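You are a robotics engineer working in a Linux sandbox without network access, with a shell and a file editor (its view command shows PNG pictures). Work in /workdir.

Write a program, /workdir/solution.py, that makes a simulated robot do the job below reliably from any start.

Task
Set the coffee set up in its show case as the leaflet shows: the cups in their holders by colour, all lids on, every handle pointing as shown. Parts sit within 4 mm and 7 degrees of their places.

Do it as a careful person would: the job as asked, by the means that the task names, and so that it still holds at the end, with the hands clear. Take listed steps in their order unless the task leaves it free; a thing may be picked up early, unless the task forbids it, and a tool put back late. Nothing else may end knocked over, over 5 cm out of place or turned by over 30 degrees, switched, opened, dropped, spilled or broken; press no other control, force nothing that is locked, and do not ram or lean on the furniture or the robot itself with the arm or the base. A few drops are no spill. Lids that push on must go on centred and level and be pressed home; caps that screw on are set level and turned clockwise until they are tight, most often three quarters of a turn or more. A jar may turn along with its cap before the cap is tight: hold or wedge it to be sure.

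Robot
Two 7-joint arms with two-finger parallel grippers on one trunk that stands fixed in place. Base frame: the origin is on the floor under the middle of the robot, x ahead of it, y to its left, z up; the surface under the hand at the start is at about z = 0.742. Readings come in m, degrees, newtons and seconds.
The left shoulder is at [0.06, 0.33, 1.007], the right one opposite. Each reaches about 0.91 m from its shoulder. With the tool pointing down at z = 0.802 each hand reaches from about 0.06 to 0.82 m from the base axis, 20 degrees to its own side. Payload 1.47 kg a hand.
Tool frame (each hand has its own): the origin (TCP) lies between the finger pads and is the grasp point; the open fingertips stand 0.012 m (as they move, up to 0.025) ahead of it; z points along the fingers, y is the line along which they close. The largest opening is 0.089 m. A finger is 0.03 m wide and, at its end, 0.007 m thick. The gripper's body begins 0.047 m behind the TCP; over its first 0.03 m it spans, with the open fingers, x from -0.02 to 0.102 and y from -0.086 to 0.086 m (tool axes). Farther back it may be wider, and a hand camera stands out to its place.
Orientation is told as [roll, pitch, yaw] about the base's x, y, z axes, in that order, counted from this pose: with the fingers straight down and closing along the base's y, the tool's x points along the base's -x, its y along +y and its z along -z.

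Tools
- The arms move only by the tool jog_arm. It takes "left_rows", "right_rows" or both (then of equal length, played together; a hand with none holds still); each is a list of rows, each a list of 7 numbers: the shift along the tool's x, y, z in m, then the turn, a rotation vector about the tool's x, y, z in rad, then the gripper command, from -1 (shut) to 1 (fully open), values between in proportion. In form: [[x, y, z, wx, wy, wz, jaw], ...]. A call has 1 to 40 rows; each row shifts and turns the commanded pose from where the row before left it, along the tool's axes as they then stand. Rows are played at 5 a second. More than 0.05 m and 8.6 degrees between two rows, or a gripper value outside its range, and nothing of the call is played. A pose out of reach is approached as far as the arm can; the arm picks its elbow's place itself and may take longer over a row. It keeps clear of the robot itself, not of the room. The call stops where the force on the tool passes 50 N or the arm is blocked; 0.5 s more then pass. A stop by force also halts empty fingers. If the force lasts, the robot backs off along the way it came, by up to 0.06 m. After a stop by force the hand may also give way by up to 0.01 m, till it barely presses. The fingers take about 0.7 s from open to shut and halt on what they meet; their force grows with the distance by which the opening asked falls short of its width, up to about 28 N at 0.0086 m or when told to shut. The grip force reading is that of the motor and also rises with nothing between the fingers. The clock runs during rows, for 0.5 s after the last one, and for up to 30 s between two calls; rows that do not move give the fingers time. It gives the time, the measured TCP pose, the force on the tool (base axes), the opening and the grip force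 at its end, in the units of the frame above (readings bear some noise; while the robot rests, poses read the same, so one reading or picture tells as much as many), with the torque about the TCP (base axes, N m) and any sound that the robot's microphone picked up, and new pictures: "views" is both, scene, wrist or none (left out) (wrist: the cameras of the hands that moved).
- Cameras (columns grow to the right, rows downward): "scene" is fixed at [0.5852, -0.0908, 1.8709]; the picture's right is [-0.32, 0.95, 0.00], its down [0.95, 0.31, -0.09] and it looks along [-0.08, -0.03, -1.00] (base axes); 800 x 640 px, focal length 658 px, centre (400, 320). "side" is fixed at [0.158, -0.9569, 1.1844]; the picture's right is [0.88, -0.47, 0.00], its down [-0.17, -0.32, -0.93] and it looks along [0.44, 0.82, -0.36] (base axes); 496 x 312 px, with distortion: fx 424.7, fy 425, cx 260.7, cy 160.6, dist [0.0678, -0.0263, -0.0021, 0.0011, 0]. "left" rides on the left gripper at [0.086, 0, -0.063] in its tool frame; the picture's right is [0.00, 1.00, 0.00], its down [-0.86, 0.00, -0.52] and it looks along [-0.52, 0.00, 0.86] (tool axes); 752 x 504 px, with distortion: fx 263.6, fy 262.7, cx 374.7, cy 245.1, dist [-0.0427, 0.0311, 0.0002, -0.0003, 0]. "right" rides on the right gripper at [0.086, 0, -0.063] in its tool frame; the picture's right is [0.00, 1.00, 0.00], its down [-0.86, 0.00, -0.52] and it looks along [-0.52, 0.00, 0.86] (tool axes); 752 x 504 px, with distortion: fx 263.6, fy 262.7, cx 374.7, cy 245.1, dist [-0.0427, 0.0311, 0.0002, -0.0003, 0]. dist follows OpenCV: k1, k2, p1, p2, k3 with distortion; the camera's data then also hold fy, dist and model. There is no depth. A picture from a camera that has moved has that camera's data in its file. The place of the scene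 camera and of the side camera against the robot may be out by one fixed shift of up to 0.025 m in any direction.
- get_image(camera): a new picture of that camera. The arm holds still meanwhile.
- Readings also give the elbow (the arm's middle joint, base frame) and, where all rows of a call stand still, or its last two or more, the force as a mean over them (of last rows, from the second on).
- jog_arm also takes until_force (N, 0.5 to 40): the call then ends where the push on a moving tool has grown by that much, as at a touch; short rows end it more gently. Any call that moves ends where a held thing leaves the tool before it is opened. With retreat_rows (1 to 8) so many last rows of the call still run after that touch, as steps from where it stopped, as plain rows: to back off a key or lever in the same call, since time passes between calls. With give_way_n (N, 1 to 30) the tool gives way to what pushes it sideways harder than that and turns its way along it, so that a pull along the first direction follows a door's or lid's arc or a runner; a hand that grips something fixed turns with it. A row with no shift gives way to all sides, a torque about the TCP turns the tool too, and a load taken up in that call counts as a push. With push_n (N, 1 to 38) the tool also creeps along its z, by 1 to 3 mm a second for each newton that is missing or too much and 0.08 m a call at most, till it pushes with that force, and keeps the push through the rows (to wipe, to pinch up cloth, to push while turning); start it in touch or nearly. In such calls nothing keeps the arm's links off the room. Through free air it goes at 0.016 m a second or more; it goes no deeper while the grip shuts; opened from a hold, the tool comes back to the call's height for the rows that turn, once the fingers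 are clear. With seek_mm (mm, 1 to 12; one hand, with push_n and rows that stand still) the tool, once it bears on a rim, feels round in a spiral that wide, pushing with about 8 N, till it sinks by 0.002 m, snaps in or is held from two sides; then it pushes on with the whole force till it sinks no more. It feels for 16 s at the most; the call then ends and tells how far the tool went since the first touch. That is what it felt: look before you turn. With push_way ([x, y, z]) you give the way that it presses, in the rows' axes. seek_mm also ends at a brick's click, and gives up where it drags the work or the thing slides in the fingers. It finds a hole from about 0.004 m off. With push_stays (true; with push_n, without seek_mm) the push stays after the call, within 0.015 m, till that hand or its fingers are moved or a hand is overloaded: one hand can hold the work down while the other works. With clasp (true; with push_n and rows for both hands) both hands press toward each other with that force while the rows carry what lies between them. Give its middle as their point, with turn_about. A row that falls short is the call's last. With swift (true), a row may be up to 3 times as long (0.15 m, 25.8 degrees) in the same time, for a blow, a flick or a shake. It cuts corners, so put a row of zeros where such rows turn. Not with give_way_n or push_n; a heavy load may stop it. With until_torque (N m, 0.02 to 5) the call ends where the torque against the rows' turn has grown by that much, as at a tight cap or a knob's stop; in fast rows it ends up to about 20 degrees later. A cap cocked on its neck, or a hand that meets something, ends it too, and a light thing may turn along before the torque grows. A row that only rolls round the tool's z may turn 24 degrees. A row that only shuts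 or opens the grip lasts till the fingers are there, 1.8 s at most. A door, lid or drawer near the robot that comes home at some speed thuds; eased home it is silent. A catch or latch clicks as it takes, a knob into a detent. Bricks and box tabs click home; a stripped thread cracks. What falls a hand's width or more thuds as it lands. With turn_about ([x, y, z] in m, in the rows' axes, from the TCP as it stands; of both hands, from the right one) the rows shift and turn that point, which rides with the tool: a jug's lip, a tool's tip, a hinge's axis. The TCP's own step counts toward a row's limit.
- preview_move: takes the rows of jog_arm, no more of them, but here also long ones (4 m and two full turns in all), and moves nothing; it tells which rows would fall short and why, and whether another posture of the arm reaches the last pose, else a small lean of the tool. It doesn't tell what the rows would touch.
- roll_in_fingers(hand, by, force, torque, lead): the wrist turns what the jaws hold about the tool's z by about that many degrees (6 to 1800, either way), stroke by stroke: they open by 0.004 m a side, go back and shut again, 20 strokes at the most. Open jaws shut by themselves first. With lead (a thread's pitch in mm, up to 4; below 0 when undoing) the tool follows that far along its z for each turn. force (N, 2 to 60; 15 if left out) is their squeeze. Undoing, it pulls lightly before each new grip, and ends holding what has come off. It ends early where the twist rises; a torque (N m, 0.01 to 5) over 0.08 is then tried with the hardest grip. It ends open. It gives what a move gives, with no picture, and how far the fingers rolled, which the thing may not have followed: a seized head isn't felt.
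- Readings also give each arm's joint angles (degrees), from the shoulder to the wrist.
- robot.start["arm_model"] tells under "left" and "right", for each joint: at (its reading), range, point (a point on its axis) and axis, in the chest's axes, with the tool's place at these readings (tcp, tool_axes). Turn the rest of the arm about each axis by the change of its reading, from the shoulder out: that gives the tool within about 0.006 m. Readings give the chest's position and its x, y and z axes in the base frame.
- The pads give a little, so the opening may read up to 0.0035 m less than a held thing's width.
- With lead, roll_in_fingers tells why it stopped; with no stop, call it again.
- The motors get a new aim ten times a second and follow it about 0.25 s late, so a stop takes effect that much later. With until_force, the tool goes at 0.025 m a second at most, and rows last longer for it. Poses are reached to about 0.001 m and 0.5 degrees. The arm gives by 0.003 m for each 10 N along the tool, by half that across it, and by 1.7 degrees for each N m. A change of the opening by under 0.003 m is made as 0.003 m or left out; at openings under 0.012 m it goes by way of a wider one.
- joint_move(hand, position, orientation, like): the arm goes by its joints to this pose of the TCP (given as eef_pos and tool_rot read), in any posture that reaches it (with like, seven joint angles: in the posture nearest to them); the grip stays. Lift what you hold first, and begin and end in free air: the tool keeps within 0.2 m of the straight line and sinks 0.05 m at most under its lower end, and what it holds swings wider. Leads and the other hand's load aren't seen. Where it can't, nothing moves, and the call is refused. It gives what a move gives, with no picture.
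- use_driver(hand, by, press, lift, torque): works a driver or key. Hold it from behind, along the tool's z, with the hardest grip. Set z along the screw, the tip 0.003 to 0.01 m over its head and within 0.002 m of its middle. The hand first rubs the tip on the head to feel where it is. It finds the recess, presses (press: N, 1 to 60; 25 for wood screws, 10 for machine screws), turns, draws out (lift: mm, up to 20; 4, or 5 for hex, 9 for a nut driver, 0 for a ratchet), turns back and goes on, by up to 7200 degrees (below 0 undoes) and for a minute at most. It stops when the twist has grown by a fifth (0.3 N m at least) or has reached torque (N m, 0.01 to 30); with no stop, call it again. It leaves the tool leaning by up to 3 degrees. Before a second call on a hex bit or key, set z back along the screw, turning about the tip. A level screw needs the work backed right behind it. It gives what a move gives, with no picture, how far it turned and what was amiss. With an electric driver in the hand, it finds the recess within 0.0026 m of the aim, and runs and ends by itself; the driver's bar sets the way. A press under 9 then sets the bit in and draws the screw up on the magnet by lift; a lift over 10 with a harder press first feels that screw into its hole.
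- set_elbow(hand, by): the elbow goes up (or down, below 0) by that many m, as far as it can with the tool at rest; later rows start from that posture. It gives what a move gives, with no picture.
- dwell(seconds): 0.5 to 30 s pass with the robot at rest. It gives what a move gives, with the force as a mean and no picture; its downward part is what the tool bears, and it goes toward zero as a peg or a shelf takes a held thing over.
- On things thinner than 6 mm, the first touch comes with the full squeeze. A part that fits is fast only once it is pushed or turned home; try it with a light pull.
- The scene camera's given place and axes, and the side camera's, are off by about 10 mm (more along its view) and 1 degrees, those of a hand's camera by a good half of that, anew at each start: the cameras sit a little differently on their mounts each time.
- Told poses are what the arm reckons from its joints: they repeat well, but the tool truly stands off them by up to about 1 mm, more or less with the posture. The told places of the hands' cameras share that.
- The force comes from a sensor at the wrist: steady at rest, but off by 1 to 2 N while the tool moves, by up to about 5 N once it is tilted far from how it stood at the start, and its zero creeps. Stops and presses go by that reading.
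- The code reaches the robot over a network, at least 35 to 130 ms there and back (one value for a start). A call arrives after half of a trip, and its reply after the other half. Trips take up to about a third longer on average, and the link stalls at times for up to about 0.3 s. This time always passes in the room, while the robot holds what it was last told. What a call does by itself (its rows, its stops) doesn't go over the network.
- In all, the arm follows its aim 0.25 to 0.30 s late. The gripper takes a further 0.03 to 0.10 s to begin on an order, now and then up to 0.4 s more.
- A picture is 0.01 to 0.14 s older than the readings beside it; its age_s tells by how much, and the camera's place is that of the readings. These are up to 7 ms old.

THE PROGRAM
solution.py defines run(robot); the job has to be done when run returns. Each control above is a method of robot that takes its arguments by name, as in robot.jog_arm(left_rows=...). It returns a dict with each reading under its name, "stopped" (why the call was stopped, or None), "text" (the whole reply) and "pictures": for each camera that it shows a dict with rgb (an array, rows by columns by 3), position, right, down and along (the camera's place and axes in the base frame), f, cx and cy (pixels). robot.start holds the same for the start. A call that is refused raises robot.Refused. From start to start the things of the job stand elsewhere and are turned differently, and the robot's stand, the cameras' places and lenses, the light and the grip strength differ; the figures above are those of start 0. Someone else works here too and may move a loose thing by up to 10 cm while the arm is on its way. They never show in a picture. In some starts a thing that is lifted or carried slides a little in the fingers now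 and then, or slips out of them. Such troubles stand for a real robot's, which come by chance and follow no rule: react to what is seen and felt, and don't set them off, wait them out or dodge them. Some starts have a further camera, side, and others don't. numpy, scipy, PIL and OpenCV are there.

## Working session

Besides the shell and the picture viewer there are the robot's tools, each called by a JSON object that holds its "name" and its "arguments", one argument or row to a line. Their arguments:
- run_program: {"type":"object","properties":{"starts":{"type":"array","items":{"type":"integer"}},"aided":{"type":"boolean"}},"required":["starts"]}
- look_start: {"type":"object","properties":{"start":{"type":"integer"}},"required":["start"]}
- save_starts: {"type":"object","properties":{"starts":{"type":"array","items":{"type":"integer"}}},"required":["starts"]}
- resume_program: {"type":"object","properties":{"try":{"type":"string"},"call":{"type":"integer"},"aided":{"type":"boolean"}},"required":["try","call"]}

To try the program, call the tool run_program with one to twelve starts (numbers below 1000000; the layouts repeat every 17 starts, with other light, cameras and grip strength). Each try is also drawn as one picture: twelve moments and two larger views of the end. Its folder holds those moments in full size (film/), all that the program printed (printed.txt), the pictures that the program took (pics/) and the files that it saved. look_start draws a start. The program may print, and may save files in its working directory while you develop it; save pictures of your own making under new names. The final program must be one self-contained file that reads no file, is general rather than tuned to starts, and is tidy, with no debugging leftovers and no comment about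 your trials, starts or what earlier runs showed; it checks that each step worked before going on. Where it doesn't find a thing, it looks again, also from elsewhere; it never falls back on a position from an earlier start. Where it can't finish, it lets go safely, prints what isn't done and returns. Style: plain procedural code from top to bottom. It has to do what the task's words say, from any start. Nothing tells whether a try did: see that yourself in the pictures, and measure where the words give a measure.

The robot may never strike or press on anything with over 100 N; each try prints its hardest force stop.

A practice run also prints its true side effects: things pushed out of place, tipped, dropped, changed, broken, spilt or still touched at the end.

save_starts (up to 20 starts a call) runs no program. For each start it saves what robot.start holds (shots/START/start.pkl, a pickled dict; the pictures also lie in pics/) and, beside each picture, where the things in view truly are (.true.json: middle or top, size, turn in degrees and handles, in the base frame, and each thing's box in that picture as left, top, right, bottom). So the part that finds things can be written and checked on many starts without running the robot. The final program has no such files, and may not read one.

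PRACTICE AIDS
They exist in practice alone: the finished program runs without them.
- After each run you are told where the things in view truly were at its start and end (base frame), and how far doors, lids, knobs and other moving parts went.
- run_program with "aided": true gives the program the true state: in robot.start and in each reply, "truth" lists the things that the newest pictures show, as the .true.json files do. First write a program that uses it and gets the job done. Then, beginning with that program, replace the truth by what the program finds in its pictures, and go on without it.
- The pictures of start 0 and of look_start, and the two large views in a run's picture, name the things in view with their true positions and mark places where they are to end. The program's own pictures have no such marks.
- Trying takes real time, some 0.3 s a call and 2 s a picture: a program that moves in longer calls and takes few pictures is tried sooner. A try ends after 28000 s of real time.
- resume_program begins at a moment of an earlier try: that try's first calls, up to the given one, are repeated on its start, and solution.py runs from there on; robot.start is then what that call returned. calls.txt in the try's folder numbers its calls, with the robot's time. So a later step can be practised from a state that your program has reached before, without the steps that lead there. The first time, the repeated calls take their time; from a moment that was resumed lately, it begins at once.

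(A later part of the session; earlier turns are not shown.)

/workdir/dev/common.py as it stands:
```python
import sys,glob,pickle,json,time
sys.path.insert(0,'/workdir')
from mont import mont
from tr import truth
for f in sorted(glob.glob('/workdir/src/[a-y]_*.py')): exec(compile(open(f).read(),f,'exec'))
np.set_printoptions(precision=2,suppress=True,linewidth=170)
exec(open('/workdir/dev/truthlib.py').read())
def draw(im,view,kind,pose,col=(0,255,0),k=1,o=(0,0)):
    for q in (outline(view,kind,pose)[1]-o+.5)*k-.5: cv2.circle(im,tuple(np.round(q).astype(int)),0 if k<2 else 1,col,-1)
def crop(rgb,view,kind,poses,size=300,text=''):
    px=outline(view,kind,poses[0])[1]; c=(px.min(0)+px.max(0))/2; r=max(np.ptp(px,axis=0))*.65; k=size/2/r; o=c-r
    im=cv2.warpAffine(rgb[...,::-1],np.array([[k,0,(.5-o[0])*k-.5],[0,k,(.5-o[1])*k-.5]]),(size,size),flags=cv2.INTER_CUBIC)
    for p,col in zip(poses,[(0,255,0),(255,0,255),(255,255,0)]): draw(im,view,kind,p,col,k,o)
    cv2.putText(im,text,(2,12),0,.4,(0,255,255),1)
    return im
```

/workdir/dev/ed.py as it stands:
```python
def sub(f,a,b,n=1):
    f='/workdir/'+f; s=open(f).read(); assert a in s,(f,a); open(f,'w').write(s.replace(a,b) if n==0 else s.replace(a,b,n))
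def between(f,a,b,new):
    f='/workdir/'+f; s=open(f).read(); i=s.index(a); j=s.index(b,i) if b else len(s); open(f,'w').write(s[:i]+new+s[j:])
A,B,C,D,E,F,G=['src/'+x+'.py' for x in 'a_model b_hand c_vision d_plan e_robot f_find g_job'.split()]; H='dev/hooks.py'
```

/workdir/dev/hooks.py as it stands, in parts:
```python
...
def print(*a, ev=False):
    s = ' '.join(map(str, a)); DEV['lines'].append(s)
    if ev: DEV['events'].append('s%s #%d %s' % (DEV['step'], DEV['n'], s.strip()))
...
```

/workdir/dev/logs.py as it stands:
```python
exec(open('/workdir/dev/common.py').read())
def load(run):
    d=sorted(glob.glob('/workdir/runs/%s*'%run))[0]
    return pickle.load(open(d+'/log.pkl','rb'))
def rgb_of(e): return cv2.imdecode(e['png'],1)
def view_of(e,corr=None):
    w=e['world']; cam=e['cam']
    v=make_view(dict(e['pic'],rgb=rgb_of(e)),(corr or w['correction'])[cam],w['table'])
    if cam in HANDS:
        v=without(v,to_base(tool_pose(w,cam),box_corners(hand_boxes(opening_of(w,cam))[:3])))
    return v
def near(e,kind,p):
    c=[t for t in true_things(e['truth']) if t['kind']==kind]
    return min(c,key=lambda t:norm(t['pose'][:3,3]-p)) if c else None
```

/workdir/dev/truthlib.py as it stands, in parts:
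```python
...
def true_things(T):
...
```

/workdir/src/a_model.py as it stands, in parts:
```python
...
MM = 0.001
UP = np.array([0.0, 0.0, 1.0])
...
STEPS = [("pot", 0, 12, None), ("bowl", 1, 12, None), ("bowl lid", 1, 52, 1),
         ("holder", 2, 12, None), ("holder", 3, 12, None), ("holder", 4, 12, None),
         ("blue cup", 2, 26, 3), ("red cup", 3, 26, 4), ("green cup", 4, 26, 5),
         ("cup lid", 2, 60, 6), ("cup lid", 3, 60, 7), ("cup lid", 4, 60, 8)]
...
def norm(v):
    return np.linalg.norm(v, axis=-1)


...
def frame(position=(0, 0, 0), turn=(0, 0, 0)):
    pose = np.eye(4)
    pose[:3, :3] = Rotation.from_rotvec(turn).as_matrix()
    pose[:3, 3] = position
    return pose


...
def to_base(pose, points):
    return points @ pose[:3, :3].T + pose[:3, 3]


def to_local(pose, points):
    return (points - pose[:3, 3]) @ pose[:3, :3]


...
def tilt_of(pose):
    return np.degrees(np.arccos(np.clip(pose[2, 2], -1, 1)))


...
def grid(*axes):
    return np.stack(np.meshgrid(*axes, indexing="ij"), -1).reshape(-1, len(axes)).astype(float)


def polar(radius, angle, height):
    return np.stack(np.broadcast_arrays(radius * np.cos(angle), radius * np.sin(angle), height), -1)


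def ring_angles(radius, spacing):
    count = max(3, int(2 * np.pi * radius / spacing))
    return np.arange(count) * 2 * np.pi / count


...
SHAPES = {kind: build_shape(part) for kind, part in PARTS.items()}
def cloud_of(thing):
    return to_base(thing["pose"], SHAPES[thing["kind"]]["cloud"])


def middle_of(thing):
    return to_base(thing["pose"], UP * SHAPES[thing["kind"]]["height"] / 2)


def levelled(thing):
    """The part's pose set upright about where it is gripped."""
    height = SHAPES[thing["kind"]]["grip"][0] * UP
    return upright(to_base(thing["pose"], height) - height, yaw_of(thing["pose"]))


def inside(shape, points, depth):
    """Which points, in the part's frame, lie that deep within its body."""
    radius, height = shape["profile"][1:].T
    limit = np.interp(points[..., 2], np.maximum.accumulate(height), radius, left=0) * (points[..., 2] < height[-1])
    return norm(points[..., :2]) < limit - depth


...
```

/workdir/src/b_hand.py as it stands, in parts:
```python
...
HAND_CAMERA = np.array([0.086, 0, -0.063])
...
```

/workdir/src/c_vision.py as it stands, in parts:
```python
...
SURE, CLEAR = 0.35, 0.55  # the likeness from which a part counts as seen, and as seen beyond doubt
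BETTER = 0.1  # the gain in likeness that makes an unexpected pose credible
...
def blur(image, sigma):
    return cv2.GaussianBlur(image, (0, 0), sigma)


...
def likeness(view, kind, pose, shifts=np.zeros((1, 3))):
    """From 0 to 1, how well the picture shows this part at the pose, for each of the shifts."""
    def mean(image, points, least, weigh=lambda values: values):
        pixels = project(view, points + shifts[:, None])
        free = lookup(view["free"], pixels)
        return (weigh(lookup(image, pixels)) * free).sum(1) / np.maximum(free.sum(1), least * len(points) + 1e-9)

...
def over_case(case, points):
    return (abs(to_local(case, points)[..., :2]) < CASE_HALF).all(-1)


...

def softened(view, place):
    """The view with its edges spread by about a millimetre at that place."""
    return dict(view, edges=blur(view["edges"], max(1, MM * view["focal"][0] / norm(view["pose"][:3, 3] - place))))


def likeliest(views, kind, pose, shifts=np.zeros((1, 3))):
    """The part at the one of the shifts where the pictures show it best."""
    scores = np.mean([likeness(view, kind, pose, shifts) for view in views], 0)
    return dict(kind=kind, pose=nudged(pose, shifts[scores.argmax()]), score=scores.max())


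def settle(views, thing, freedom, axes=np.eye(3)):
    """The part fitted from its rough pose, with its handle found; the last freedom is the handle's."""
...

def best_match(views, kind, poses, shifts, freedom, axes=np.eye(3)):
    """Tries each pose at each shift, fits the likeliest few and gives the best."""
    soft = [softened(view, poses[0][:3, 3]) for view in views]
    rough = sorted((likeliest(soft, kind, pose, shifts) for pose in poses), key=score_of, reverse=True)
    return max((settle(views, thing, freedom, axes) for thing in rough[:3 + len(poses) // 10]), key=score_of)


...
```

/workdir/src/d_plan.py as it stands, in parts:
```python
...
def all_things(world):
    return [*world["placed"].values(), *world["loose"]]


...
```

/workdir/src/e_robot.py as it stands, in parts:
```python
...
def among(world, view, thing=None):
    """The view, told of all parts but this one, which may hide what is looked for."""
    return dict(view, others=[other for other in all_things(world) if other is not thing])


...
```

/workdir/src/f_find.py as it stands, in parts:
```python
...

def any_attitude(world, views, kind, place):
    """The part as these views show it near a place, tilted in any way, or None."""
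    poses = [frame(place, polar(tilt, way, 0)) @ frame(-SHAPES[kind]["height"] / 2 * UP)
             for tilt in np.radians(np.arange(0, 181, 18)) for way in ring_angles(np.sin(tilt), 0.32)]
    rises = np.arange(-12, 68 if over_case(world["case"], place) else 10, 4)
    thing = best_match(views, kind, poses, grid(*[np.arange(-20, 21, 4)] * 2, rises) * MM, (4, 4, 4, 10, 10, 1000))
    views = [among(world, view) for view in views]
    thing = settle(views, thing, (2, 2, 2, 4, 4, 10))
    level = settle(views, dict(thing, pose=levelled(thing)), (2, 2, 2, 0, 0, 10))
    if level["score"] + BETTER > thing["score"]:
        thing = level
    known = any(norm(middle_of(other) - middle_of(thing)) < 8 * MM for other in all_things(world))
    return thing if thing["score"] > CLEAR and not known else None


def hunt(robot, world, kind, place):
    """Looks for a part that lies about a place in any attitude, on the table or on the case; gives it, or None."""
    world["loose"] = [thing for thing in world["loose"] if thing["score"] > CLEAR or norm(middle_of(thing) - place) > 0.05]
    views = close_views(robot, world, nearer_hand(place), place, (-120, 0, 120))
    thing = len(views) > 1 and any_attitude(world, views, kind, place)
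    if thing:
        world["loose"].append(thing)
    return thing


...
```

```bash
cd /workdir; grep -E "STEP|DROP|hunt|plan None|RELAY|False|STOP|REFUSED|twist|REVIEW|odd|not seen|glide fail" runs/013_start7/trace.txt | cut -c1-175 | head -90
```

```text
STEP 0 pot #36 t 54.4 real 36
DROP pot (array([41.1, 67.4, 69.6]), 3)
  odd [[ 669.1 -200.9  779.4]
  hunt pot [ 669.1 -200.9  779.4] None
  hunt pot [ 711.  -312.2  779.4] None
  hunt pot [ 661.4 -243.2  779.4] ('s0.69', 'err[1.7 1.3 2.8] y1.2 tilt 11.3/9')
  home False [18.  12.8 11.9] tilt 11.3 yaw 11.9
STEP 1 bowl #114 t 213.6 real 191
DROP bowl (array([-186. ,  -27.8,   28.6]), 67)
  odd [[ 601.1  -37.4  779.4]
  hunt bowl [601.1 -37.4 779.4] ('s0.56', 'err[-0.9 -0.8  0.2] y0.0 tilt 68.9/67')
  plan bowl [598.4 -57.9] s0.56 err[-0.9 -0.8  0.2] y0.0 tilt 68.9/67 left cost 1.8 RELAY [455.4 109.9] tilt 1 lean 42>-28 j7 -119>-12 slack 63 140
STEP 2 bowl lid #196 t 356.0 real 307
DROP bowl lid (array([ 110.7, -106.8,   31.6]), 48)
  odd [[ 512.7 -325.3  779.4]
  hunt bowl lid [ 512.7 -325.3  779.4] None
  hunt bowl lid [ 666.9 -194.2  779.4] None
  hunt bowl lid [ 169.9 -683.   779.4] None
  hunt bowl lid [ 666.9 -142.9  779.4] None
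STEP 3 holder #279 t 543.2 real 455
DROP holder (array([-185.7,   19.1,   19.6]), 67)
  odd [[ 643.3  -41.7  779.4]
  hunt holder [643.3 -41.7 779.4] ('s0.66', 'err[ 1.8 -1.6  7.3] y-1.3 tilt 67.9/67')
  plan holder [636.2 -58.2] s0.66 err[ 1.8 -1.6  7.3] y-1.3 tilt 67.9/67 left cost 2.4 RELAY [564.7  70.9] tilt 2 lean 42>-28 j7 -114>-15 slack 24 25
STEP 4 holder #360 t 685.5 real 574
DROP holder (array([-33. , -74.3,  46.6]), 5)
  odd [[ 512.7 -325.3  779.4]
  hunt holder [ 512.7 -325.3  779.4] None
  hunt holder [ 559.1 -181.6  779.4] ('s0.67', 'err[1.4 0.7 0.6] y-1.6 tilt 0.0/5')
STEP 5 holder #430 t 810.4 real 690
DROP holder (array([ 66.5, -80.6,  47.6]), 0)
  odd [[ 537.9 -275.4  779.4]
  hunt holder [ 537.9 -275.4  779.4] ('s0.66', 'err[-0.2  0.1 -1.4] y-0.5 tilt 0.0/0')
STEP 6 blue cup #490 t 910.2 real 782
DROP blue cup (array([-112.5, -164.5,   20.6]), 179)
  odd [[ 514.6 -326.8  779.4]
  hunt blue cup [ 514.6 -326.8  779.4] None
  hunt blue cup [ 463.6 -101.   779.4] ('s0.84', 'err[ 0.  -0.3 -1.5] y0.0 tilt 177.9/179')
  plan blue cup [ 467.7 -103.3] s0.84 err[ 0.  -0.3 -1.5] y0.0 tilt 177.9/179 left cost 16.2 RELAY [ 431.6 -100.7] tilt 82 lean 68>-28 j7 142>0 slack 108 42
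  odd [[ 514.6 -326.8  779.4]
  hunt blue cup [ 514.6 -326.8  779.4] None
  hunt blue cup [406.7 -86.5 779.4] ('s0.81', 'err[-0.1 -0.5 -0.9] y0.0 tilt 90.2/90')
  plan blue cup [ 422.4 -106.7] s0.81 err[-0.1 -0.5 -0.9] y0.0 tilt 90.2/90 right cost 2.0 RELAY [410.5 -86.2] tilt 2 lean 60>-28 j7 154>0 slack 226 166
STEP 7 red cup #616 t 1141.9 real 964
DROP red cup (array([ -33.4, -163. ,   20.6]), 180)
  odd [[ 514.5 -325.2  779.4]
  hunt red cup [ 514.5 -325.2  779.4] None
  hunt red cup [ 459.5 -179.1  779.4] ('s0.86', 'err[ 0.2 -0.6 -2.3] y0.0 tilt 174.0/180')
  plan red cup [ 465.2 -182.2] s0.86 err[ 0.2 -0.6 -2.3] y0.0 tilt 174.0/180 left cost 15.9 RELAY [ 421.1 -130.7] tilt 78 lean 68>-28 j7 139>-0 slack 105 26
  odd [[ 408.  -109.3  779.4]
  hunt red cup [ 408.  -109.3  779.4] ('s0.87', 'err[-0.1 -0.4 -0.9] y0.0 tilt 90.5/90')
  plan red cup [ 423.1 -130. ] s0.87 err[-0.1 -0.4 -0.9] y0.0 tilt 90.5/90 right cost 2.0 RELAY [ 410.7 -116.2] tilt 3 lean 60>-28 j7 155>0 slack 240 182
STEP 8 green cup #733 t 1347.6 real 1127
DROP green cup (array([114.1,   8.6,  45.6]), 90)
  odd [[ 514.6 -326.8  779.4]
  hunt green cup [ 514.6 -326.8  779.4] None
  hunt green cup [ 631.4 -343.4  779.4] ('s0.68', 'err[ 1.2 -0.   0.2] y0.0 tilt 91.3/90')
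  plan green cup [ 606.  -336.2] s0.68 err[ 1.2 -0.   0.2] y0.0 tilt 91.3/90 right cost 13.1 RELAY [ 702.6 -570.2] tilt 37 lean -6>48 j7 12>120 slack 131 124
STEP 9 cup lid #822 t 1499.3 real 1244
DROP cup lid (array([-62.1,   5.4,  36.6]), 124)
  odd [[ 514.6 -326.8  779.4]
  hunt cup lid [ 514.6 -326.8  779.4] None
  hunt cup lid [ 640.8 -189.2  779.4] ('s0.58', 'err[ 1.   0.4 -2.3] y0.0 tilt 128.7/124')
  plan None cup lid [ 630.1 -179.7  796.3]
  odd [[ 512.8 -326.9  779.4]
  hunt cup lid [ 512.8 -326.9  779.4] None
  hunt cup lid [ 640.8 -189.2  779.4] ('s0.59', 'err[ 0.9  0.5 -2.6] y0.0 tilt 130.6/124')
  plan None cup lid [ 630.3 -179.3  796.4]
  odd [[ 514.6 -326.8  779.4]
  hunt cup lid [ 514.6 -326.8  779.4] None
  hunt cup lid [ 640.8 -189.2  779.4] None
  hunt cup lid [ 562.  -262.3  779.4] None
  hunt cup lid [ 588.4 -123.9  779.4] None
STEP 10 cup lid #951 t 1765.6 real 1463
  odd [[ 514.6 -326.8  779.4]
  hunt cup lid [ 514.6 -326.8  779.4] None
  hunt cup lid [ 640.8 -189.2  779.4] None
  hunt cup lid [ 562.  -262.3  779.4] None
  hunt cup lid [ 582.1 -213.7  779.4] None
DROP cup lid (array([ 30.8, -76.4,  50.6]), 39)
  odd [[ 514.6 -326.8  779.4]
  hunt cup lid [ 514.6 -326.8  779.4] None
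  hunt cup lid [ 640.8 -189.2  779.4] None
  hunt cup lid [ 551.2 -259.5  779.4] ('s0.62', 'err[-0.8 -1.2  0.6] y0.0 tilt 41.8/39')
STEP 11 cup lid #1064 t 2002.7 real 1668
  odd [[ 512.8 -326.9  779.4]
  hunt cup lid [ 512.8 -326.9  779.4] None
  hunt cup lid [ 644.6 -190.6  779.4] ('s0.57', 'err[ 0.5 -0.5 -3. ] y0.0 tilt 133.1/124')
  plan cup lid [ 630.8 -179.6] s0.57 err[ 0.5 -0.5 -3. ] y0.0 tilt 133.1/124 right cost 25.8 RELAY [637.4  55.3] tilt 79 lean -6>48 j7 -55>123 slack 118 132
  refit #1088 take cup lid False s0.57 moved [0. 0. 0.] [0. 0. 0.] err[ 0.5 -0.5 -3. ] y0.0 tilt 133.1/124
```

```bash
cd /workdir && grep -E "STEP|DROP|hunt|plan None|RELAY|False|STOP|REFUSED|twist|REVIEW|not seen|glide fail" runs/013_start6/trace.txt | cut -c1-150 | awk '{k=$1 $2 $3; c[k]++; if (c[k]<=4) print}' | head -90
```

```text
STEP 0 pot #36 t 54.0 real 36
DROP pot (array([-26.6,  37.1,  70.6]), 0)
  hunt pot [694.6 -98.3 777.4] ('s0.67', 'err[-0.2  1.  -0.3] y0.1 tilt 0.0/0')
STEP 1 bowl #96 t 164.3 real 138
  refit #105 take bowl False s0.73 moved [0. 0. 0.] [0. 0. 0.] err[-100.    -8.7   -1.6] y0.0 tilt 0.0/0
  take False 0.0889
DROP bowl (array([-105.5,  -10.1,   47.6]), 0)
STEP 3 holder #150 t 262.0 real 231
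  hunt holder [657.3 -59.4 777.4] None
  hunt holder [ 703.4 -148.8  777.4] None
  hunt holder [617.8 -67.8 777.4] None
DROP holder (array([-169.2,  -99.8,   23.6]), 67)
  hunt holder [657.3 -59.4 777.4] None
  hunt holder [568.9  20.2 777.4] None
  hunt holder [ 703.4 -148.8  777.4] None
  hunt holder [617.8 -67.8 777.4] None
  plan holder [780.2  27.1] s0.73 err[ 2.6  0.2 -1.6] y-1.1 tilt 0.0/0 left cost 5.1 RELAY [670.  69.] tilt 0 lean 18>18 j7 -19>-42 slack 16 126
  plan holder [777.4  28.7] s0.78 err[-0.2  1.9 -1.6] y0.3 tilt 0.0/0 left cost 2.9 RELAY [670.  69.] tilt 0 lean 18>18 j7 -17>-42 slack 19 126
  hunt holder [657.3 -59.4 777.4] None
  hunt holder [568.9  20.2 777.4] None
  hunt holder [639.8  98.  777.4] None
  hunt holder [617.8 -67.8 777.4] None
  place not seen
  hunt holder [661.8 -77.3 777.4] None
  hunt holder [568.9  20.2 777.4] ('s0.72', 'err[ 1.1 -1.   5.8] y1.3 tilt 70.0/67')
  plan holder [589.2  -2.4] s0.72 err[ 1.1 -1.   5.8] y1.3 tilt 70.0/67 right cost 1.5 RELAY [493.6  86.2] tilt 2 lean 68>0 j7 137>20 slack 84 116
  hunt holder [661.8 -77.3 777.4] None
  hunt holder [486.2 127.  777.4] None
  hunt holder [639.8  98.  777.4] None
  hunt holder [617.8 -67.8 777.4] None
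  place not seen
  hunt holder [670.5 -92.7 777.4] None
  hunt holder [486.6 129.1 777.4] None
  hunt holder [639.8  98.  777.4] None
  place not seen
  hunt holder [670.5 -92.7 777.4] None
  hunt holder [488.3 126.6 777.4] None
  hunt holder [639.8  98.  777.4] None
  place not seen
  hunt holder [672.6 -95.7 777.4] None
  hunt holder [488.7 128.7 777.4] None
  hunt holder [672.6 -95.7 777.4] None
  hunt holder [491.8 121.5 777.4] None
  hunt holder [672.6 -95.7 777.4] None
  hunt holder [487.9 124.5 777.4] None
STEP 4 holder #749 t 1570.1 real 1337
  hunt holder [672.6 -95.7 777.4] None
  hunt holder [490.1 124.1 777.4] None
  hunt holder [ 610.2 -157.5  777.4] None
DROP holder (array([  2.6, -43.2,  35.6]), 0)
  hunt holder [ 668.3 -107.   777.4] None
STEP 5 holder #844 t 1767.7 real 1509
DROP holder (array([ -12.9, -144.8,   21.6]), 67)
  plan holder [ 531.3 -143.5] s0.78 err[-0.4 -1.   5.7] y-0.4 tilt 66.7/67 left cost 1.5 RELAY [480.4  78.7] tilt 1 lean 48>-18 j7 129>-0 slack 171 15
  hunt holder [473.8 120.7 777.4] None
STEP 7 red cup #997 t 2093.8 real 1789
DROP red cup (array([  29.8, -122.8,   24.6]), 90)
  hunt red cup [ 668.3 -107.   777.4] None
  hunt red cup [ 524.7 -180.1  777.4] ('s0.84', 'err[-0.9  1.3 -1.1] y0.0 tilt 88.7/90')
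  plan red cup [ 545.7 -191.3] s0.84 err[-0.9  1.3 -1.1] y0.0 tilt 88.7/90 left cost 3.1 RELAY [483.   78.6] tilt 1 lean 60>-28 j7 134>13 slack 123 10
STEP 8 green cup #1087 t 2249.8 real 1911
DROP green cup (array([ 88.6, -96.2,  98.6]), 0)
  refit #1124 take green cup False s0.49 moved [0. 0. 0.] [0. 0. 0.] err[-1.4  4.9 -1.6] y0.0 tilt 0.0/180
   glide fail carry [-1.4  0.8 -5.3] [5.8, 20.0, -0.5, 106.0, 0.4, 53.8, -94.6]
STEP 10 cup lid #1152 t 2362.4 real 2005
DROP cup lid (array([ -49.4, -253.7,   14.6]), 124)
  hunt cup lid [ 669.7 -106.1  777.4] None
  hunt cup lid [391.  -96.7 777.4] None
  hunt cup lid [ 587.5 -207.5  777.4] None
  hunt cup lid [ 611.1 -158.9  777.4] None
REVIEW [1, 2, 3, 6, 8, 9, 11] [0.4, 1.9, 0.6]
STEP 1 bowl #1252 t 2561.9 real 2175
STEP 3 holder #1273 t 2604.9 real 2208
  hunt holder [395.1 -88.1 777.4] None
  hunt holder [619.5 -69.2 777.4] None
   glide fail take [ 0.  -0.  16.1] [36.6, 11.3, -1.0, 132.0, -0.1, 36.7, 63.1]
  take False 0.066
  hunt holder [395.1 -88.1 777.4] ('s0.79', 'err[-0.3  0.4 -0.9] y-0.1 tilt 0.0/0')
   glide fail take [-0.7  0.3 15.6] [33.9, 11.3, 1.5, 132.0, -0.4, 36.7, -117.6]
  take False 0.066
  hunt holder [391.  -96.7 777.4] None
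  hunt holder [619.5 -69.2 777.4] None
  plan holder [ 611.8 -159.5] s0.60 err[ 0.8  1.6 24.8] y-1.2 tilt 175.6/0 left cost 16.8 RELAY [525.7  74.4] tilt 80 lean 68>-28 j7 -132>-0 slack 83 
   glide fail take [ 0.2 -0.6 21. ] [25.0, 52.2, 5.2, 82.4, 90.0, 51.8, -130.5]
  take False 0.066
  hunt holder [391.  -96.7 777.4] None
  hunt holder [619.5 -69.2 777.4] None
  plan holder [ 612.6 -159.4] s0.61 err[ 0.6  1.4 24.6] y-0.6 tilt 174.1/0 left cost 16.9 RELAY [526.4  75.7] tilt 81 lean 68>-28 j7 -131>0 slack 79 8
   REFUSED joint_move it found no way there; nothing moved [0.08440360796934428, -0.6089345154656888, 1.037]
   glide fail take [ 0.8 -0.6 20.9] [24.6, 53.5, 5.1, 80.1, 87.1, 53.9, -128.6]
```

```bash
cd /workdir && sed -n '/STEP 11/,$p' runs/013_start7/trace.txt | grep -E "STEP|DROP|hunt|plan |False|STOP|REFUSED|twist|REVIEW|not seen|glide fail|take True" | cut -c1-175 | tail -n +5| head -36; echo; sed -n '/DROP bowl/,/STEP 3/p' runs/013_start6/trace.txt | cut -c1-200 | head; sed -n '/DROP green/,/STEP 10/p' runs/013_start6/trace.txt | cut -c1-170 | head -24
```

```text
  refit #1088 take cup lid False s0.57 moved [0. 0. 0.] [0. 0. 0.] err[ 0.5 -0.5 -3. ] y0.0 tilt 133.1/124
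  take False 0.0888
  hunt cup lid [ 512.8 -326.9  779.4] None
  hunt cup lid [ 644.6 -190.6  779.4] ('s0.59', 'err[ 0.3 -0.2 -2.2] y0.0 tilt 129.6/124')
  plan cup lid [ 630.5 -180.1] s0.59 err[ 0.3 -0.2 -2.2] y0.0 tilt 129.6/124 right cost 25.3 RELAY [637.5  55.3] tilt 76 lean -6>48 j7 -55>123 slack 118 132
  take True 0.0468
  plan cup lid [609.1  51.4] s0.80 err[ 4.1 -0.6 -0.6] y0.0 tilt 0.0/0 right cost 0.0 final lean 0>0 j7 -115>-113 slack 55 198
  plan cup lid [605.6  51. ] s0.76 err[ 0.6 -1.  -0.6] y0.0 tilt 0.0/0 right cost -1.0 final lean 0>0 j7 50>52 slack 58 198
  take True 0.0124
DROP cup lid (array([ -8.8, -41. ,  80.6]), 0)
  plan cup lid [ 414.3 -159.1] s0.73 err[ 2.3  2.9 -0.6] y0.0 tilt 0.0/0 right cost 0.0 final lean 0>0 j7 -49>-53 slack 329 198
  plan cup lid [ 412.2 -162.1] s0.72 err[ 0.2 -0.1 -0.6] y0.0 tilt 0.0/0 right cost -1.0 final lean 0>0 j7 -5>-8 slack 332 198
  take True 0.0124
REVIEW [2] [0.0, 1.5, 1.4, 4.8]
STEP 2 bowl lid #1188 t 2234.8 real 1857
  hunt bowl lid [ 512.8 -326.9  779.4] ('s0.56', 'err[ 0.3 -1.  -0.4] y0.0 tilt 47.3/48')
  plan bowl lid [ 522. -330.] s0.56 err[ 0.3 -1.  -0.4] y0.0 tilt 47.3/48 right cost 1.8 final lean 15>-18 j7 68>67 slack 342 63
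  take True 0.0124
REVIEW [5] [0.0, 1.7, 1.5, 5.5]
  plan holder [ 574.8 -305. ] s0.58 err[-1.8 -0.1 -0.6] y-0.5 tilt 0.0/0 right cost -1.0 final lean 0>0 j7 57>52 slack 207 207
  take True 0.0524
  twist 5.5 > 0.3
REVIEW [] [0.0, 1.8, 1.5, 1.4]

DROP bowl (array([-105.5,  -10.1,   47.6]), 0)
  survey extra [('bowl', 0.78, array([430.9, -70. ]))] missed [('holder', 0, array([427.9, -71.7, 749. ])), ('bowl', 0, array([649., -65., 772.]))]
  survey weak [] 10 of 11
  survey moved [('bowl', 327)]
  plan bowl [430.9 -70. ] s0.78 err[-218.1   -5.   -24.6] y0.0 tilt 0.0/0 right cost 0.0 final lean 0>0 j7 -115>-110 slack 270 41
STEP 3 holder #150 t 262.0 real 231
DROP green cup (array([ 88.6, -96.2,  98.6]), 0)
  survey extra [('green cup', 0.9, array([ 469.1, -281.3])), ('bowl', 0.79, array([430.9, -70.1]))] missed [('holder', 0, array([427.9, -71.7, 749. ])), ('green cup', 0, 
  survey weak [] 7 of 8
  survey moved [('green cup', 167)]
  plan green cup [ 469.1 -281.3] s0.90 err[-78.9 -29.3 -78.6] y0.0 tilt 0.0/0 right cost 0.0 final lean 0>0 j7 -98>-91 slack 310 171
  plan green cup [ 470.2 -283.9] s0.84 err[-77.8 -31.9 -78.6] y0.0 tilt 0.0/0 right cost -1.0 final lean 0>0 j7 -99>-91 slack 310 171
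  refit #1118 take green cup True s0.49 moved [-0.6  0.2  0. ] [0. 0. 0.] err[-78.4 -31.6 -78.6] y0.0 tilt 0.0/0
  refit #1124 take green cup False s0.49 moved [0. 0. 0.] [0. 0. 0.] err[-1.4  4.9 -1.6] y0.0 tilt 0.0/180
  take True 0.0356
   glide fail carry [-1.4  0.8 -5.3] [5.8, 20.0, -0.5, 106.0, 0.4, 53.8, -94.6]
  survey extra [('bowl', 0.78, array([431. , -70.1]))] missed [('holder', 0, array([427.9, -71.7, 749. ])), ('bowl', 0, array([668., -98., 772.]))]
  survey weak [] 7 of 8
  plan green cup [ 470.7 -281.4] s0.85 err[-3.3  6.6 -1.6] y0.0 tilt 0.0/180 right cost 0.0 final lean 0>0 j7 82>89 slack 309 171
STEP 10 cup lid #1152 t 2362.4 real 2005
```

```bash
cd /workdir && cat > dev/hu.py <<'E'
exec(open('/workdir/dev/logs.py').read())
# collect the hunts (three close views) in which a stray of any kind lay near the place looked at
cases=[]; seen=set()
for run in sys.argv[1:]:
    L=load(run); H=[e for e in L if e['by']=='hunt']; groups=[]
    for e in H:
        v=dict(e['pic']); w=e['world']; tool=w['aim'][e['cam']]
        sight=np.array([-np.sin(np.radians(32)),0,np.cos(np.radians(32))]); eye=to_base(tool,HAND_CAMERA); d=tool[:3,:3]@sight
        p=eye+d*.24; p[2]=w['table']+.03
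        if groups and e['n']-groups[-1][1][-1]['n']<=6 and norm(p-groups[-1][0])<.03 and len(groups[-1][1])<3: groups[-1][1].append(e)
        else: groups.append((p,[e]))
    for p,es in groups:
        if len(es)<2: continue
        T=[t for e in es for t in true_things(e['truth']) if t['kind'] in SHAPES and not any(o['kind']==t['kind'] and norm((o['pose']-t['pose'])[:3,3])<.006 for o in es[0]['world']['placed'].values())]
        T=[t for t in T if norm((t['centre']-p)[:2])<(.06 if t['kind']=='pot' else .035)]
        if T:
            t=T[0]; key=(run,t['kind'],t['tilt']//5,*np.round(t['centre'][:2]/.01))
            if key not in seen: seen.add(key); cases.append(dict(run=run,place=p,es=es,true=t))
pickle.dump(cases,open('dev/hunts.pkl','wb'))
for i,c in enumerate(cases): print(i,c['run'],c['es'][0]['n'],len(c['es']),c['true']['kind'],c['true']['tilt'],(c['true']['centre']-c['place'])*1e3)
E
python3 dev/hu.py 013_start7 013_start6 010_start3
```

```text
0 013_start7 74 3 pot 9 [-27.97  37.18  36.65]
1 013_start7 143 3 bowl 67 [ 6.87 -0.6  -1.35]
2 013_start7 225 3 bowl lid 48 [-5.73 -2.74  1.65]
3 013_start7 307 3 holder 67 [  9.65   0.71 -10.35]
4 013_start7 397 3 holder 5 [-10.14  -6.41  16.65]
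5 013_start7 459 3 holder 0 [ -0.94 -11.57  17.65]
6 013_start7 564 3 blue cup 90 [ 3.3  -4.49 -7.35]
7 013_start7 653 3 red cup 180 [ 3.52 -2.88 -9.35]
8 013_start7 681 3 red cup 90 [ 3.01 -4.66 -7.35]
9 013_start7 770 3 green cup 90 [-7.42  2.37 15.65]
10 013_start7 859 3 cup lid 124 [-7.82 24.16  6.65]
11 013_start7 1033 3 cup lid 39 [-6.17  7.54 20.65]
12 013_start6 63 3 pot 0 [ -4.56 -48.72  40.59]
13 013_start6 156 3 bowl 0 [-8.31 -5.63 17.59]
14 013_start6 218 3 holder 67 [ -2.9  -14.19  -6.41]
15 013_start6 332 3 bowl 0 [-5.84 -0.66 17.59]
16 013_start6 435 3 bowl 0 [-5.54 -3.25 17.59]
17 013_start6 563 3 bowl 0 [-4.57 -2.33 17.59]
18 013_start6 838 3 holder 0 [ -2.22 -12.49   5.59]
19 013_start6 910 3 holder 67 [ -0.91 -18.14  -8.41]
20 013_start6 1034 3 red cup 90 [  2.33 -10.89  -5.41]
21 013_start6 1189 3 cup lid 124 [ 12.99  -3.34 -15.41]
22 013_start6 1597 3 cup lid 124 [ -6.42  -4.02 -15.41]
23 013_start6 2000 3 bowl 0 [ 0.59  2.04 17.59]
24 010_start3 199 3 holder 67 [  9.89  13.85 -10.03]
```

```bash
cd /workdir && cat > dev/hu2.py <<'E'
exec(open('/workdir/dev/logs.py').read())
cases=pickle.load(open('dev/hunts.pkl','rb')); rows=[]
ids=[int(a) for a in sys.argv[1:]] or range(len(cases))
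for i in ids:
    c=cases[i]; t=c['true']; w=c['es'][0]['world']; V=[view_of(e) for e in c['es']]
    w['loose']=[o for o in w['loose'] if norm((middle_of(o)-t['centre'])[:2])>.03]
    keep=CLEAR; CLEAR=0; t0=time.time(); r=any_attitude(w,V,t['kind'],c['place']); CLEAR=keep
    if r is None: print(i,t['kind'],'None'); continue
    cl=cloud_of(r); sh=SHAPES[t['kind']]['cloud']; ctr=to_base(r['pose'],(sh.min(0)+sh.max(0))/2)
    print(i,t['kind'],'tilt %d/%.0f'%(t['tilt'],tilt_of(r['pose'])),'s%.2f'%r['score'],np.array([likeness(among(w,v),t['kind'],r['pose'])[0] for v in V]),np.round((ctr-t['centre'])*1e3,1),'%.1fs'%(time.time()-t0))
    rows.append(np.vstack([crop(rgb_of(e),v,t['kind'],[r['pose']],260,str(i)) for e,v in zip(c['es'],V)]))
cv2.imwrite('v/a.jpg',np.hstack(rows[:6]))
E
python3 dev/hu2.py; python3 dev/hu2.py 1 2 10 14 21 22 >/dev/null
```

```text
0 pot tilt 9/0 s0.19 [0.03 0.02 0.51] [ 22.1 -29.1 -63.6] 5.1s
1 bowl tilt 67/69 s0.56 [0.42 0.64 0.64] [-0.9 -0.8 -0.3] 3.0s
2 bowl lid tilt 48/48 s0.54 [0.64 0.35 0.63] [ 0.4 -0.8  0. ] 4.1s
3 holder tilt 67/68 s0.66 [0.66 0.7  0.63] [-1.  -1.4 -0.1] 3.7s
4 holder tilt 5/0 s0.67 [0.63 0.73 0.64] [ 1.2  1.6 -1. ] 10.7s
5 holder tilt 0/0 s0.66 [0.6  0.73 0.65] [-0.3  0.9 -3. ] 10.1s
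6 blue cup tilt 90/90 s0.81 [0.87 0.71 0.85] [-0.1 -0.5 -1.2] 2.9s
7 red cup tilt 180/174 s0.86 [0.82 0.92 0.85] [ 0.2 -0.6 -2.5] 2.9s
8 red cup tilt 90/91 s0.87 [0.92 0.8  0.87] [-0.1 -0.4 -1.2] 2.9s
9 green cup tilt 90/91 s0.68 [0.85 0.42 0.78] [ 1.2 -0.  -0.1] 8.7s
10 cup lid tilt 124/129 s0.58 [0.81 0.52 0.42] [ 1.   0.4 -2.3] 9.5s
11 cup lid tilt 39/42 s0.62 [0.67 0.48 0.71] [-0.8 -1.2  0.6] 10.4s
12 pot tilt 0/0 s0.67 [0.69 0.79 0.52] [-0.2  1.6 -2.2] 16.9s
13 bowl tilt 0/0 s0.79 [0.73 0.9  0.76] [-0.4  0.6 -1.2] 10.4s
14 holder tilt 67/122 s0.44 [0.53 0.31 0.49] [-0.7  3.1 -4.3] 4.5s
15 bowl tilt 0/0 s0.77 [0.63 0.85 0.84] [-0.3  0.3 -1.5] 10.3s
16 bowl tilt 0/0 s0.80 [0.72 0.84 0.82] [-0.   0.9 -0.5] 10.4s
17 bowl tilt 0/0 s0.78 [0.74 0.82 0.79] [-0.5  0.3 -0.3] 10.9s
18 holder tilt 0/0 s0.75 [0.75 0.76 0.76] [ 0.2  2.  -3.2] 12.2s
19 holder tilt 67/67 s0.78 [0.78 0.76 0.81] [ 1.   1.3 -1.6] 4.4s
20 red cup tilt 90/89 s0.84 [0.81 0.92 0.77] [-0.9  1.3 -1.4] 3.7s
21 cup lid tilt 124/122 s0.48 [0.73 0.25 0.45] [ 0.2  0.9 -0.9] 3.9s
22 cup lid tilt 124/125 s0.54 [0.69 0.34 0.6 ] [-0.4  0.5 -1.3] 3.7s
23 bowl tilt 0/0 s0.76 [0.7  0.8  0.77] [0.1 0.3 0. ] 10.3s
24 holder tilt 67/68 s0.63 [0.46 0.77 0.65] [-1.4 -0.5 -0.3] 4.5s
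```

View /workdir/v/a.jpg

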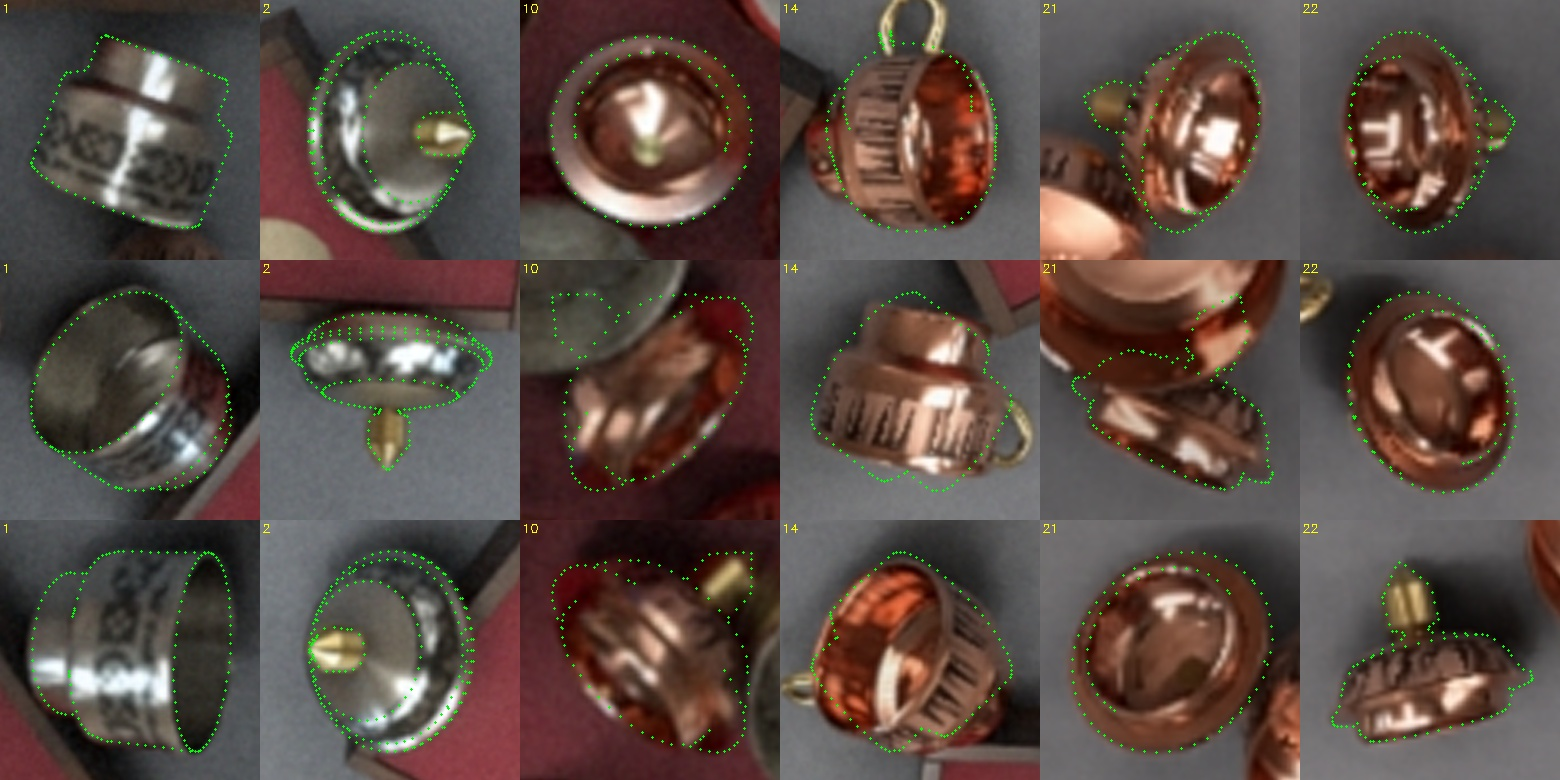

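```bash
cd /workdir && cat > /tmp/e2.py <<'E'
exec(open('dev/ed.py').read())
between(C,'def softened','def likeliest','''def softened(view, place, spread):
    """The view with its edges spread by that many m at that place."""
    sigma = spread * view["focal"][0] / norm(view["pose"][:3, 3] - place)
    return dict(view, edges=blur(view["edges"], max(1, sigma)))


''')
sub(C,'def best_match(views, kind, poses, shifts, freedom, axes=np.eye(3)):','def best_match(views, kind, poses, shifts, freedom, axes=np.eye(3), spread=MM):')
sub(C,'softened(view, poses[0][:3, 3])','softened(view, poses[0][:3, 3], spread)')
between(F,'def any_attitude','def hunt','''def takes_place_of(thing, other):
    """True if the two can't both be there: they coincide, or the one encloses the other."""
    shape, middle = SHAPES[thing["kind"]], middle_of(other)
    encloses = shape["radius"] > SHAPES[other["kind"]]["radius"] and inside(shape, to_local(thing["pose"], middle), 8 * MM)
    return encloses or norm(middle - middle_of(thing)) < 8 * MM


def any_attitude(world, views, kind, place):
    """The part as at least two of these views show it near a place, tilted in any way, or None."""
    poses = [frame(place, polar(tilt, way, 0)) @ frame(-SHAPES[kind]["height"] / 2 * UP)
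             for tilt in np.radians(np.arange(0, 181, 18)) for way in ring_angles(np.sin(tilt), 0.32)]
    rises = np.arange(-12, 68 if over_case(world["case"], place) else 14, 4)
    shifts = grid(*[np.arange(-24, 25, 4)] * 2, rises) * MM
    thing = best_match(views, kind, poses, shifts, (4, 4, 4, 10, 10, 1000), spread=SP)
    views = [among(world, view) for view in views]
    thing = settle(views, thing, (2, 2, 2, 4, 4, 10))
    level = settle(views, dict(thing, pose=levelled(thing)), (2, 2, 2, 0, 0, 10))
    if level["score"] + BETTER * (tilt_of(thing["pose"]) < 20) > thing["score"]:
        thing = level
    thing["score"] = np.mean(sorted(likeness(view, kind, thing["pose"]) for view in views)[-2:])
    possible = not any(takes_place_of(thing, other) for other in all_things(world))
    return thing if possible and thing["score"] > CLEAR else None


''')
s=open('dev/hu2.py').read().replace("cases=pickle","import os; SP=float(os.environ.get('SP',2))*MM\ncases=pickle"); open('dev/hu2.py','w').write(s)
E
python3 /tmp/e2.py; export OMP_NUM_THREADS=1; (SP=1.5 python3 dev/hu2.py | cut -c1-38 > /tmp/o1 &  SP=2.5 python3 dev/hu2.py > /tmp/o2; wait); paste /tmp/o1 /tmp/o2
```

```text
0 pot tilt 9/0 s0.10 [0.   0.02 0.17] 	0 pot tilt 9/0 s0.10 [0.   0.02 0.17] [ 28.7 -60.1 -73.5] 9.3s
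1 bowl tilt 67/69 s0.64 [0.42 0.64 0.6	1 bowl tilt 67/69 s0.64 [0.42 0.64 0.64] [-0.9 -0.8 -0.3] 5.2s
2 bowl lid tilt 48/48 s0.64 [0.64 0.35	2 bowl lid tilt 48/48 s0.64 [0.64 0.35 0.63] [ 0.4 -0.8  0. ] 7.6s
3 holder tilt 67/68 s0.68 [0.66 0.7  0	3 holder tilt 67/68 s0.68 [0.66 0.7  0.63] [-1.  -1.4 -0.1] 6.2s
4 holder tilt 5/0 s0.69 [0.63 0.73 0.6	4 holder tilt 5/0 s0.69 [0.63 0.73 0.64] [ 1.2  1.6 -1. ] 16.9s
5 holder tilt 0/0 s0.69 [0.6  0.73 0.6	5 holder tilt 0/0 s0.69 [0.6  0.73 0.65] [-0.3  0.9 -3. ] 16.3s
6 blue cup tilt 90/90 s0.86 [0.87 0.71	6 blue cup tilt 90/90 s0.86 [0.87 0.71 0.85] [-0.1 -0.5 -1.2] 5.1s
7 red cup tilt 180/174 s0.89 [0.82 0.9	7 red cup tilt 180/174 s0.89 [0.82 0.92 0.85] [ 0.2 -0.6 -2.5] 5.2s
8 red cup tilt 90/91 s0.90 [0.92 0.8  	8 red cup tilt 90/91 s0.90 [0.92 0.8  0.87] [-0.1 -0.4 -1.2] 5.1s
9 green cup tilt 90/113 s0.75 [0.81 0.	9 green cup tilt 90/85 s0.80 [0.84 0.43 0.77] [ 1.2 -0.1  0.4] 13.7s
10 cup lid tilt 124/126 s0.68 [0.83 0.	10 cup lid tilt 124/126 s0.68 [0.83 0.51 0.53] [ 1.1  0.9 -2.2] 14.6s
11 cup lid tilt 39/42 s0.70 [0.69 0.47	11 cup lid tilt 39/42 s0.70 [0.69 0.47 0.7 ] [-0.8 -1.2  0.7] 14.8s
12 pot tilt 0/0 s0.74 [0.69 0.79 0.52]	12 pot tilt 0/0 s0.74 [0.69 0.79 0.52] [-0.2  1.6 -2.2] 22.2s
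13 bowl tilt 0/0 s0.83 [0.73 0.9  0.76	13 bowl tilt 0/0 s0.83 [0.73 0.9  0.76] [-0.4  0.6 -1.2] 14.6s
14 holder tilt 67/124 s0.52 [0.53 0.29	14 holder tilt 67/0 s0.43 [0.46 0.3  0.4 ] [-3.3  6.8 -4.4] 6.1s
15 bowl tilt 0/0 s0.84 [0.63 0.85 0.84	15 bowl tilt 0/0 s0.84 [0.63 0.85 0.84] [-0.3  0.3 -1.5] 14.3s
16 bowl tilt 0/0 s0.83 [0.72 0.84 0.82	16 bowl tilt 0/0 s0.83 [0.72 0.84 0.82] [-0.   0.9 -0.5] 14.5s
17 bowl tilt 0/0 s0.80 [0.74 0.82 0.79	17 bowl tilt 0/0 s0.80 [0.74 0.82 0.79] [-0.5  0.3 -0.3] 14.5s
18 holder tilt 0/0 s0.76 [0.75 0.76 0.	18 holder tilt 0/0 s0.76 [0.75 0.76 0.76] [ 0.2  2.  -3.2] 16.0s
19 holder tilt 67/67 s0.80 [0.78 0.77 	19 holder tilt 67/67 s0.80 [0.78 0.77 0.81] [ 1.   1.3 -1.6] 6.0s
20 red cup tilt 90/89 s0.87 [0.81 0.92	20 red cup tilt 90/89 s0.86 [0.8  0.93 0.79] [-0.9  1.3 -1.4] 5.0s
21 cup lid tilt 124/122 s0.59 [0.73 0.	21 cup lid tilt 124/122 s0.59 [0.73 0.25 0.45] [ 0.2  0.9 -0.9] 5.3s
22 cup lid tilt 124/125 s0.64 [0.69 0.	22 cup lid tilt 124/125 s0.64 [0.69 0.34 0.6 ] [-0.4  0.5 -1.3] 5.2s
23 bowl tilt 0/0 s0.78 [0.7  0.8  0.77	23 bowl tilt 0/0 s0.78 [0.7  0.8  0.77] [0.1 0.3 0. ] 14.2s
24 holder tilt 67/68 s0.71 [0.46 0.77 	24 holder tilt 67/68 s0.71 [0.46 0.77 0.65] [-1.4 -0.5 -0.3] 6.1s
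```

```bash
cd /workdir && cat > /tmp/e3.py <<'E'
exec(open('dev/ed.py').read())
sub(C,'rough[:3 + len(poses) // 10]','rough[:max(3, len(poses) // 3)]')
E
python3 /tmp/e3.py; export OMP_NUM_THREADS=1; (SP=1 python3 dev/hu2.py 1 2 3 7 9 10 11 14 21 22 24| cut -c1-38 > /tmp/o1 &  SP=2 python3 dev/hu2.py 1 2 3 7 9 10 11 14 21 22 24 > /tmp/o2; wait); paste /tmp/o1 /tmp/o2
```

```text
1 bowl tilt 67/69 s0.64 [0.42 0.64 0.6	1 bowl tilt 67/69 s0.64 [0.42 0.64 0.64] [-0.9 -0.8 -0.3] 5.4s
2 bowl lid tilt 48/48 s0.64 [0.64 0.35	2 bowl lid tilt 48/48 s0.64 [0.64 0.35 0.63] [ 0.4 -0.8  0. ] 7.9s
3 holder tilt 67/68 s0.68 [0.66 0.7  0	3 holder tilt 67/68 s0.68 [0.66 0.7  0.63] [-1.  -1.4 -0.1] 7.4s
7 red cup tilt 180/174 s0.89 [0.82 0.9	7 red cup tilt 180/174 s0.89 [0.82 0.92 0.85] [ 0.2 -0.6 -2.5] 5.2s
9 green cup tilt 90/91 s0.86 [0.94 0.6	9 green cup tilt 90/91 s0.86 [0.94 0.6  0.77] [ 1.2  0.  -0.2] 13.5s
10 cup lid tilt 124/126 s0.68 [0.83 0.	10 cup lid tilt 124/126 s0.68 [0.83 0.51 0.53] [ 1.1  0.9 -2.2] 15.2s
11 cup lid tilt 39/42 s0.69 [0.67 0.48	11 cup lid tilt 39/42 s0.70 [0.69 0.47 0.7 ] [-0.8 -1.2  0.7] 15.1s
14 holder tilt 67/70 s0.73 [0.72 0.74 	14 holder tilt 67/70 s0.73 [0.72 0.74 0.64] [ 2.6 -0.1  0.3] 7.4s
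21 cup lid tilt 124/122 s0.59 [0.73 0.	21 cup lid tilt 124/122 s0.59 [0.73 0.25 0.45] [ 0.2  0.9 -0.9] 5.5s
22 cup lid tilt 124/125 s0.64 [0.69 0.	22 cup lid tilt 124/125 s0.64 [0.69 0.34 0.6 ] [-0.4  0.5 -1.3] 5.5s
24 holder tilt 67/68 s0.71 [0.45 0.77 	24 holder tilt 67/68 s0.71 [0.46 0.77 0.65] [-1.4 -0.5 -0.3] 7.2s
```

```bash
cd /workdir && cat > /tmp/e4.py <<'E'
exec(open('dev/ed.py').read())
between(C,'def softened','def likeliest','''def softened(view, place):
    """The view with its edges spread by about a millimetre at that place."""
    sigma = MM * view["focal"][0] / norm(view["pose"][:3, 3] - place)
    return dict(view, edges=blur(view["edges"], max(1, sigma)))


''')
sub(C,', axes=np.eye(3), spread=MM):',', axes=np.eye(3)):')
sub(C,'softened(view, poses[0][:3, 3], spread)','softened(view, poses[0][:3, 3])')
sub(F,', spread=SP)',')')
E
python3 /tmp/e4.py; cat > dev/hu3.py <<'E'
exec(open('/workdir/dev/logs.py').read())
seen=set(); CL=CLEAR; out=[]
for run in sys.argv[1:]:
    L=load(run); H=[e for e in L if e['by']=='hunt']; del L; groups=[]
    for e in H:
        w=e['world']; tool=w['aim'][e['cam']]
        sight=np.array([-np.sin(np.radians(32)),0,np.cos(np.radians(32))]); p=to_base(tool,HAND_CAMERA+sight*.24); p[2]=w['table']+.03
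        if groups and e['n']-groups[-1][1][-1]['n']<=6 and norm(p-groups[-1][0])<.03 and len(groups[-1][1])<3: groups[-1][1].append(e)
        else: groups.append((p,[e]))
    for p,es in groups:
        kind=STEPS[es[0]['step']][0]; key=(kind,*np.round(p[:2]/.03))
        if len(es)<2 or key in seen: continue
        if any(t['kind']==kind and norm((t['centre']-p)[:2])<.07 for e in es for t in true_things(e['truth'])) and not any(o['kind']==kind and norm((middle_of(o)-p)[:2])<.05 for o in es[0]['world']['placed'].values()): continue
        seen.add(key); CLEAR=0; r=any_attitude(es[0]['world'],[view_of(e) for e in es],kind,p); CLEAR=CL
        out.append('%s#%d:%s'%(kind,es[0]['n'],'-' if r is None else '%.2f'%r['score']))
print(' | '.join(out))
E
export OMP_NUM_THREADS=1; (timeout 560 python3 dev/hu3.py 013_start7 & timeout 560 python3 dev/hu3.py 013_start6; wait)
```

```text
pot#65:0.59 | bowl lid#234:0.26 | bowl lid#243:0.13 | bowl lid#252:0.59 | holder#388:0.09 | blue cup#518:0.03 | blue cup#527:0.85 | red cup#644:0.22 | green cup#761:0.03 | cup lid#850:0.15 | cup lid#908:0.12 | cup lid#983:-
holder#156:0.15 | holder#165:0.49 | holder#174:0.11 | holder#332:0.11 | holder#785:0.07 | holder#818:0.15 | holder#869:0.17 | red cup#1025:0.35 | cup lid#1180:0.13 | cup lid#1198:0.55 | cup lid#1207:- | holder#1296:0.66
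```

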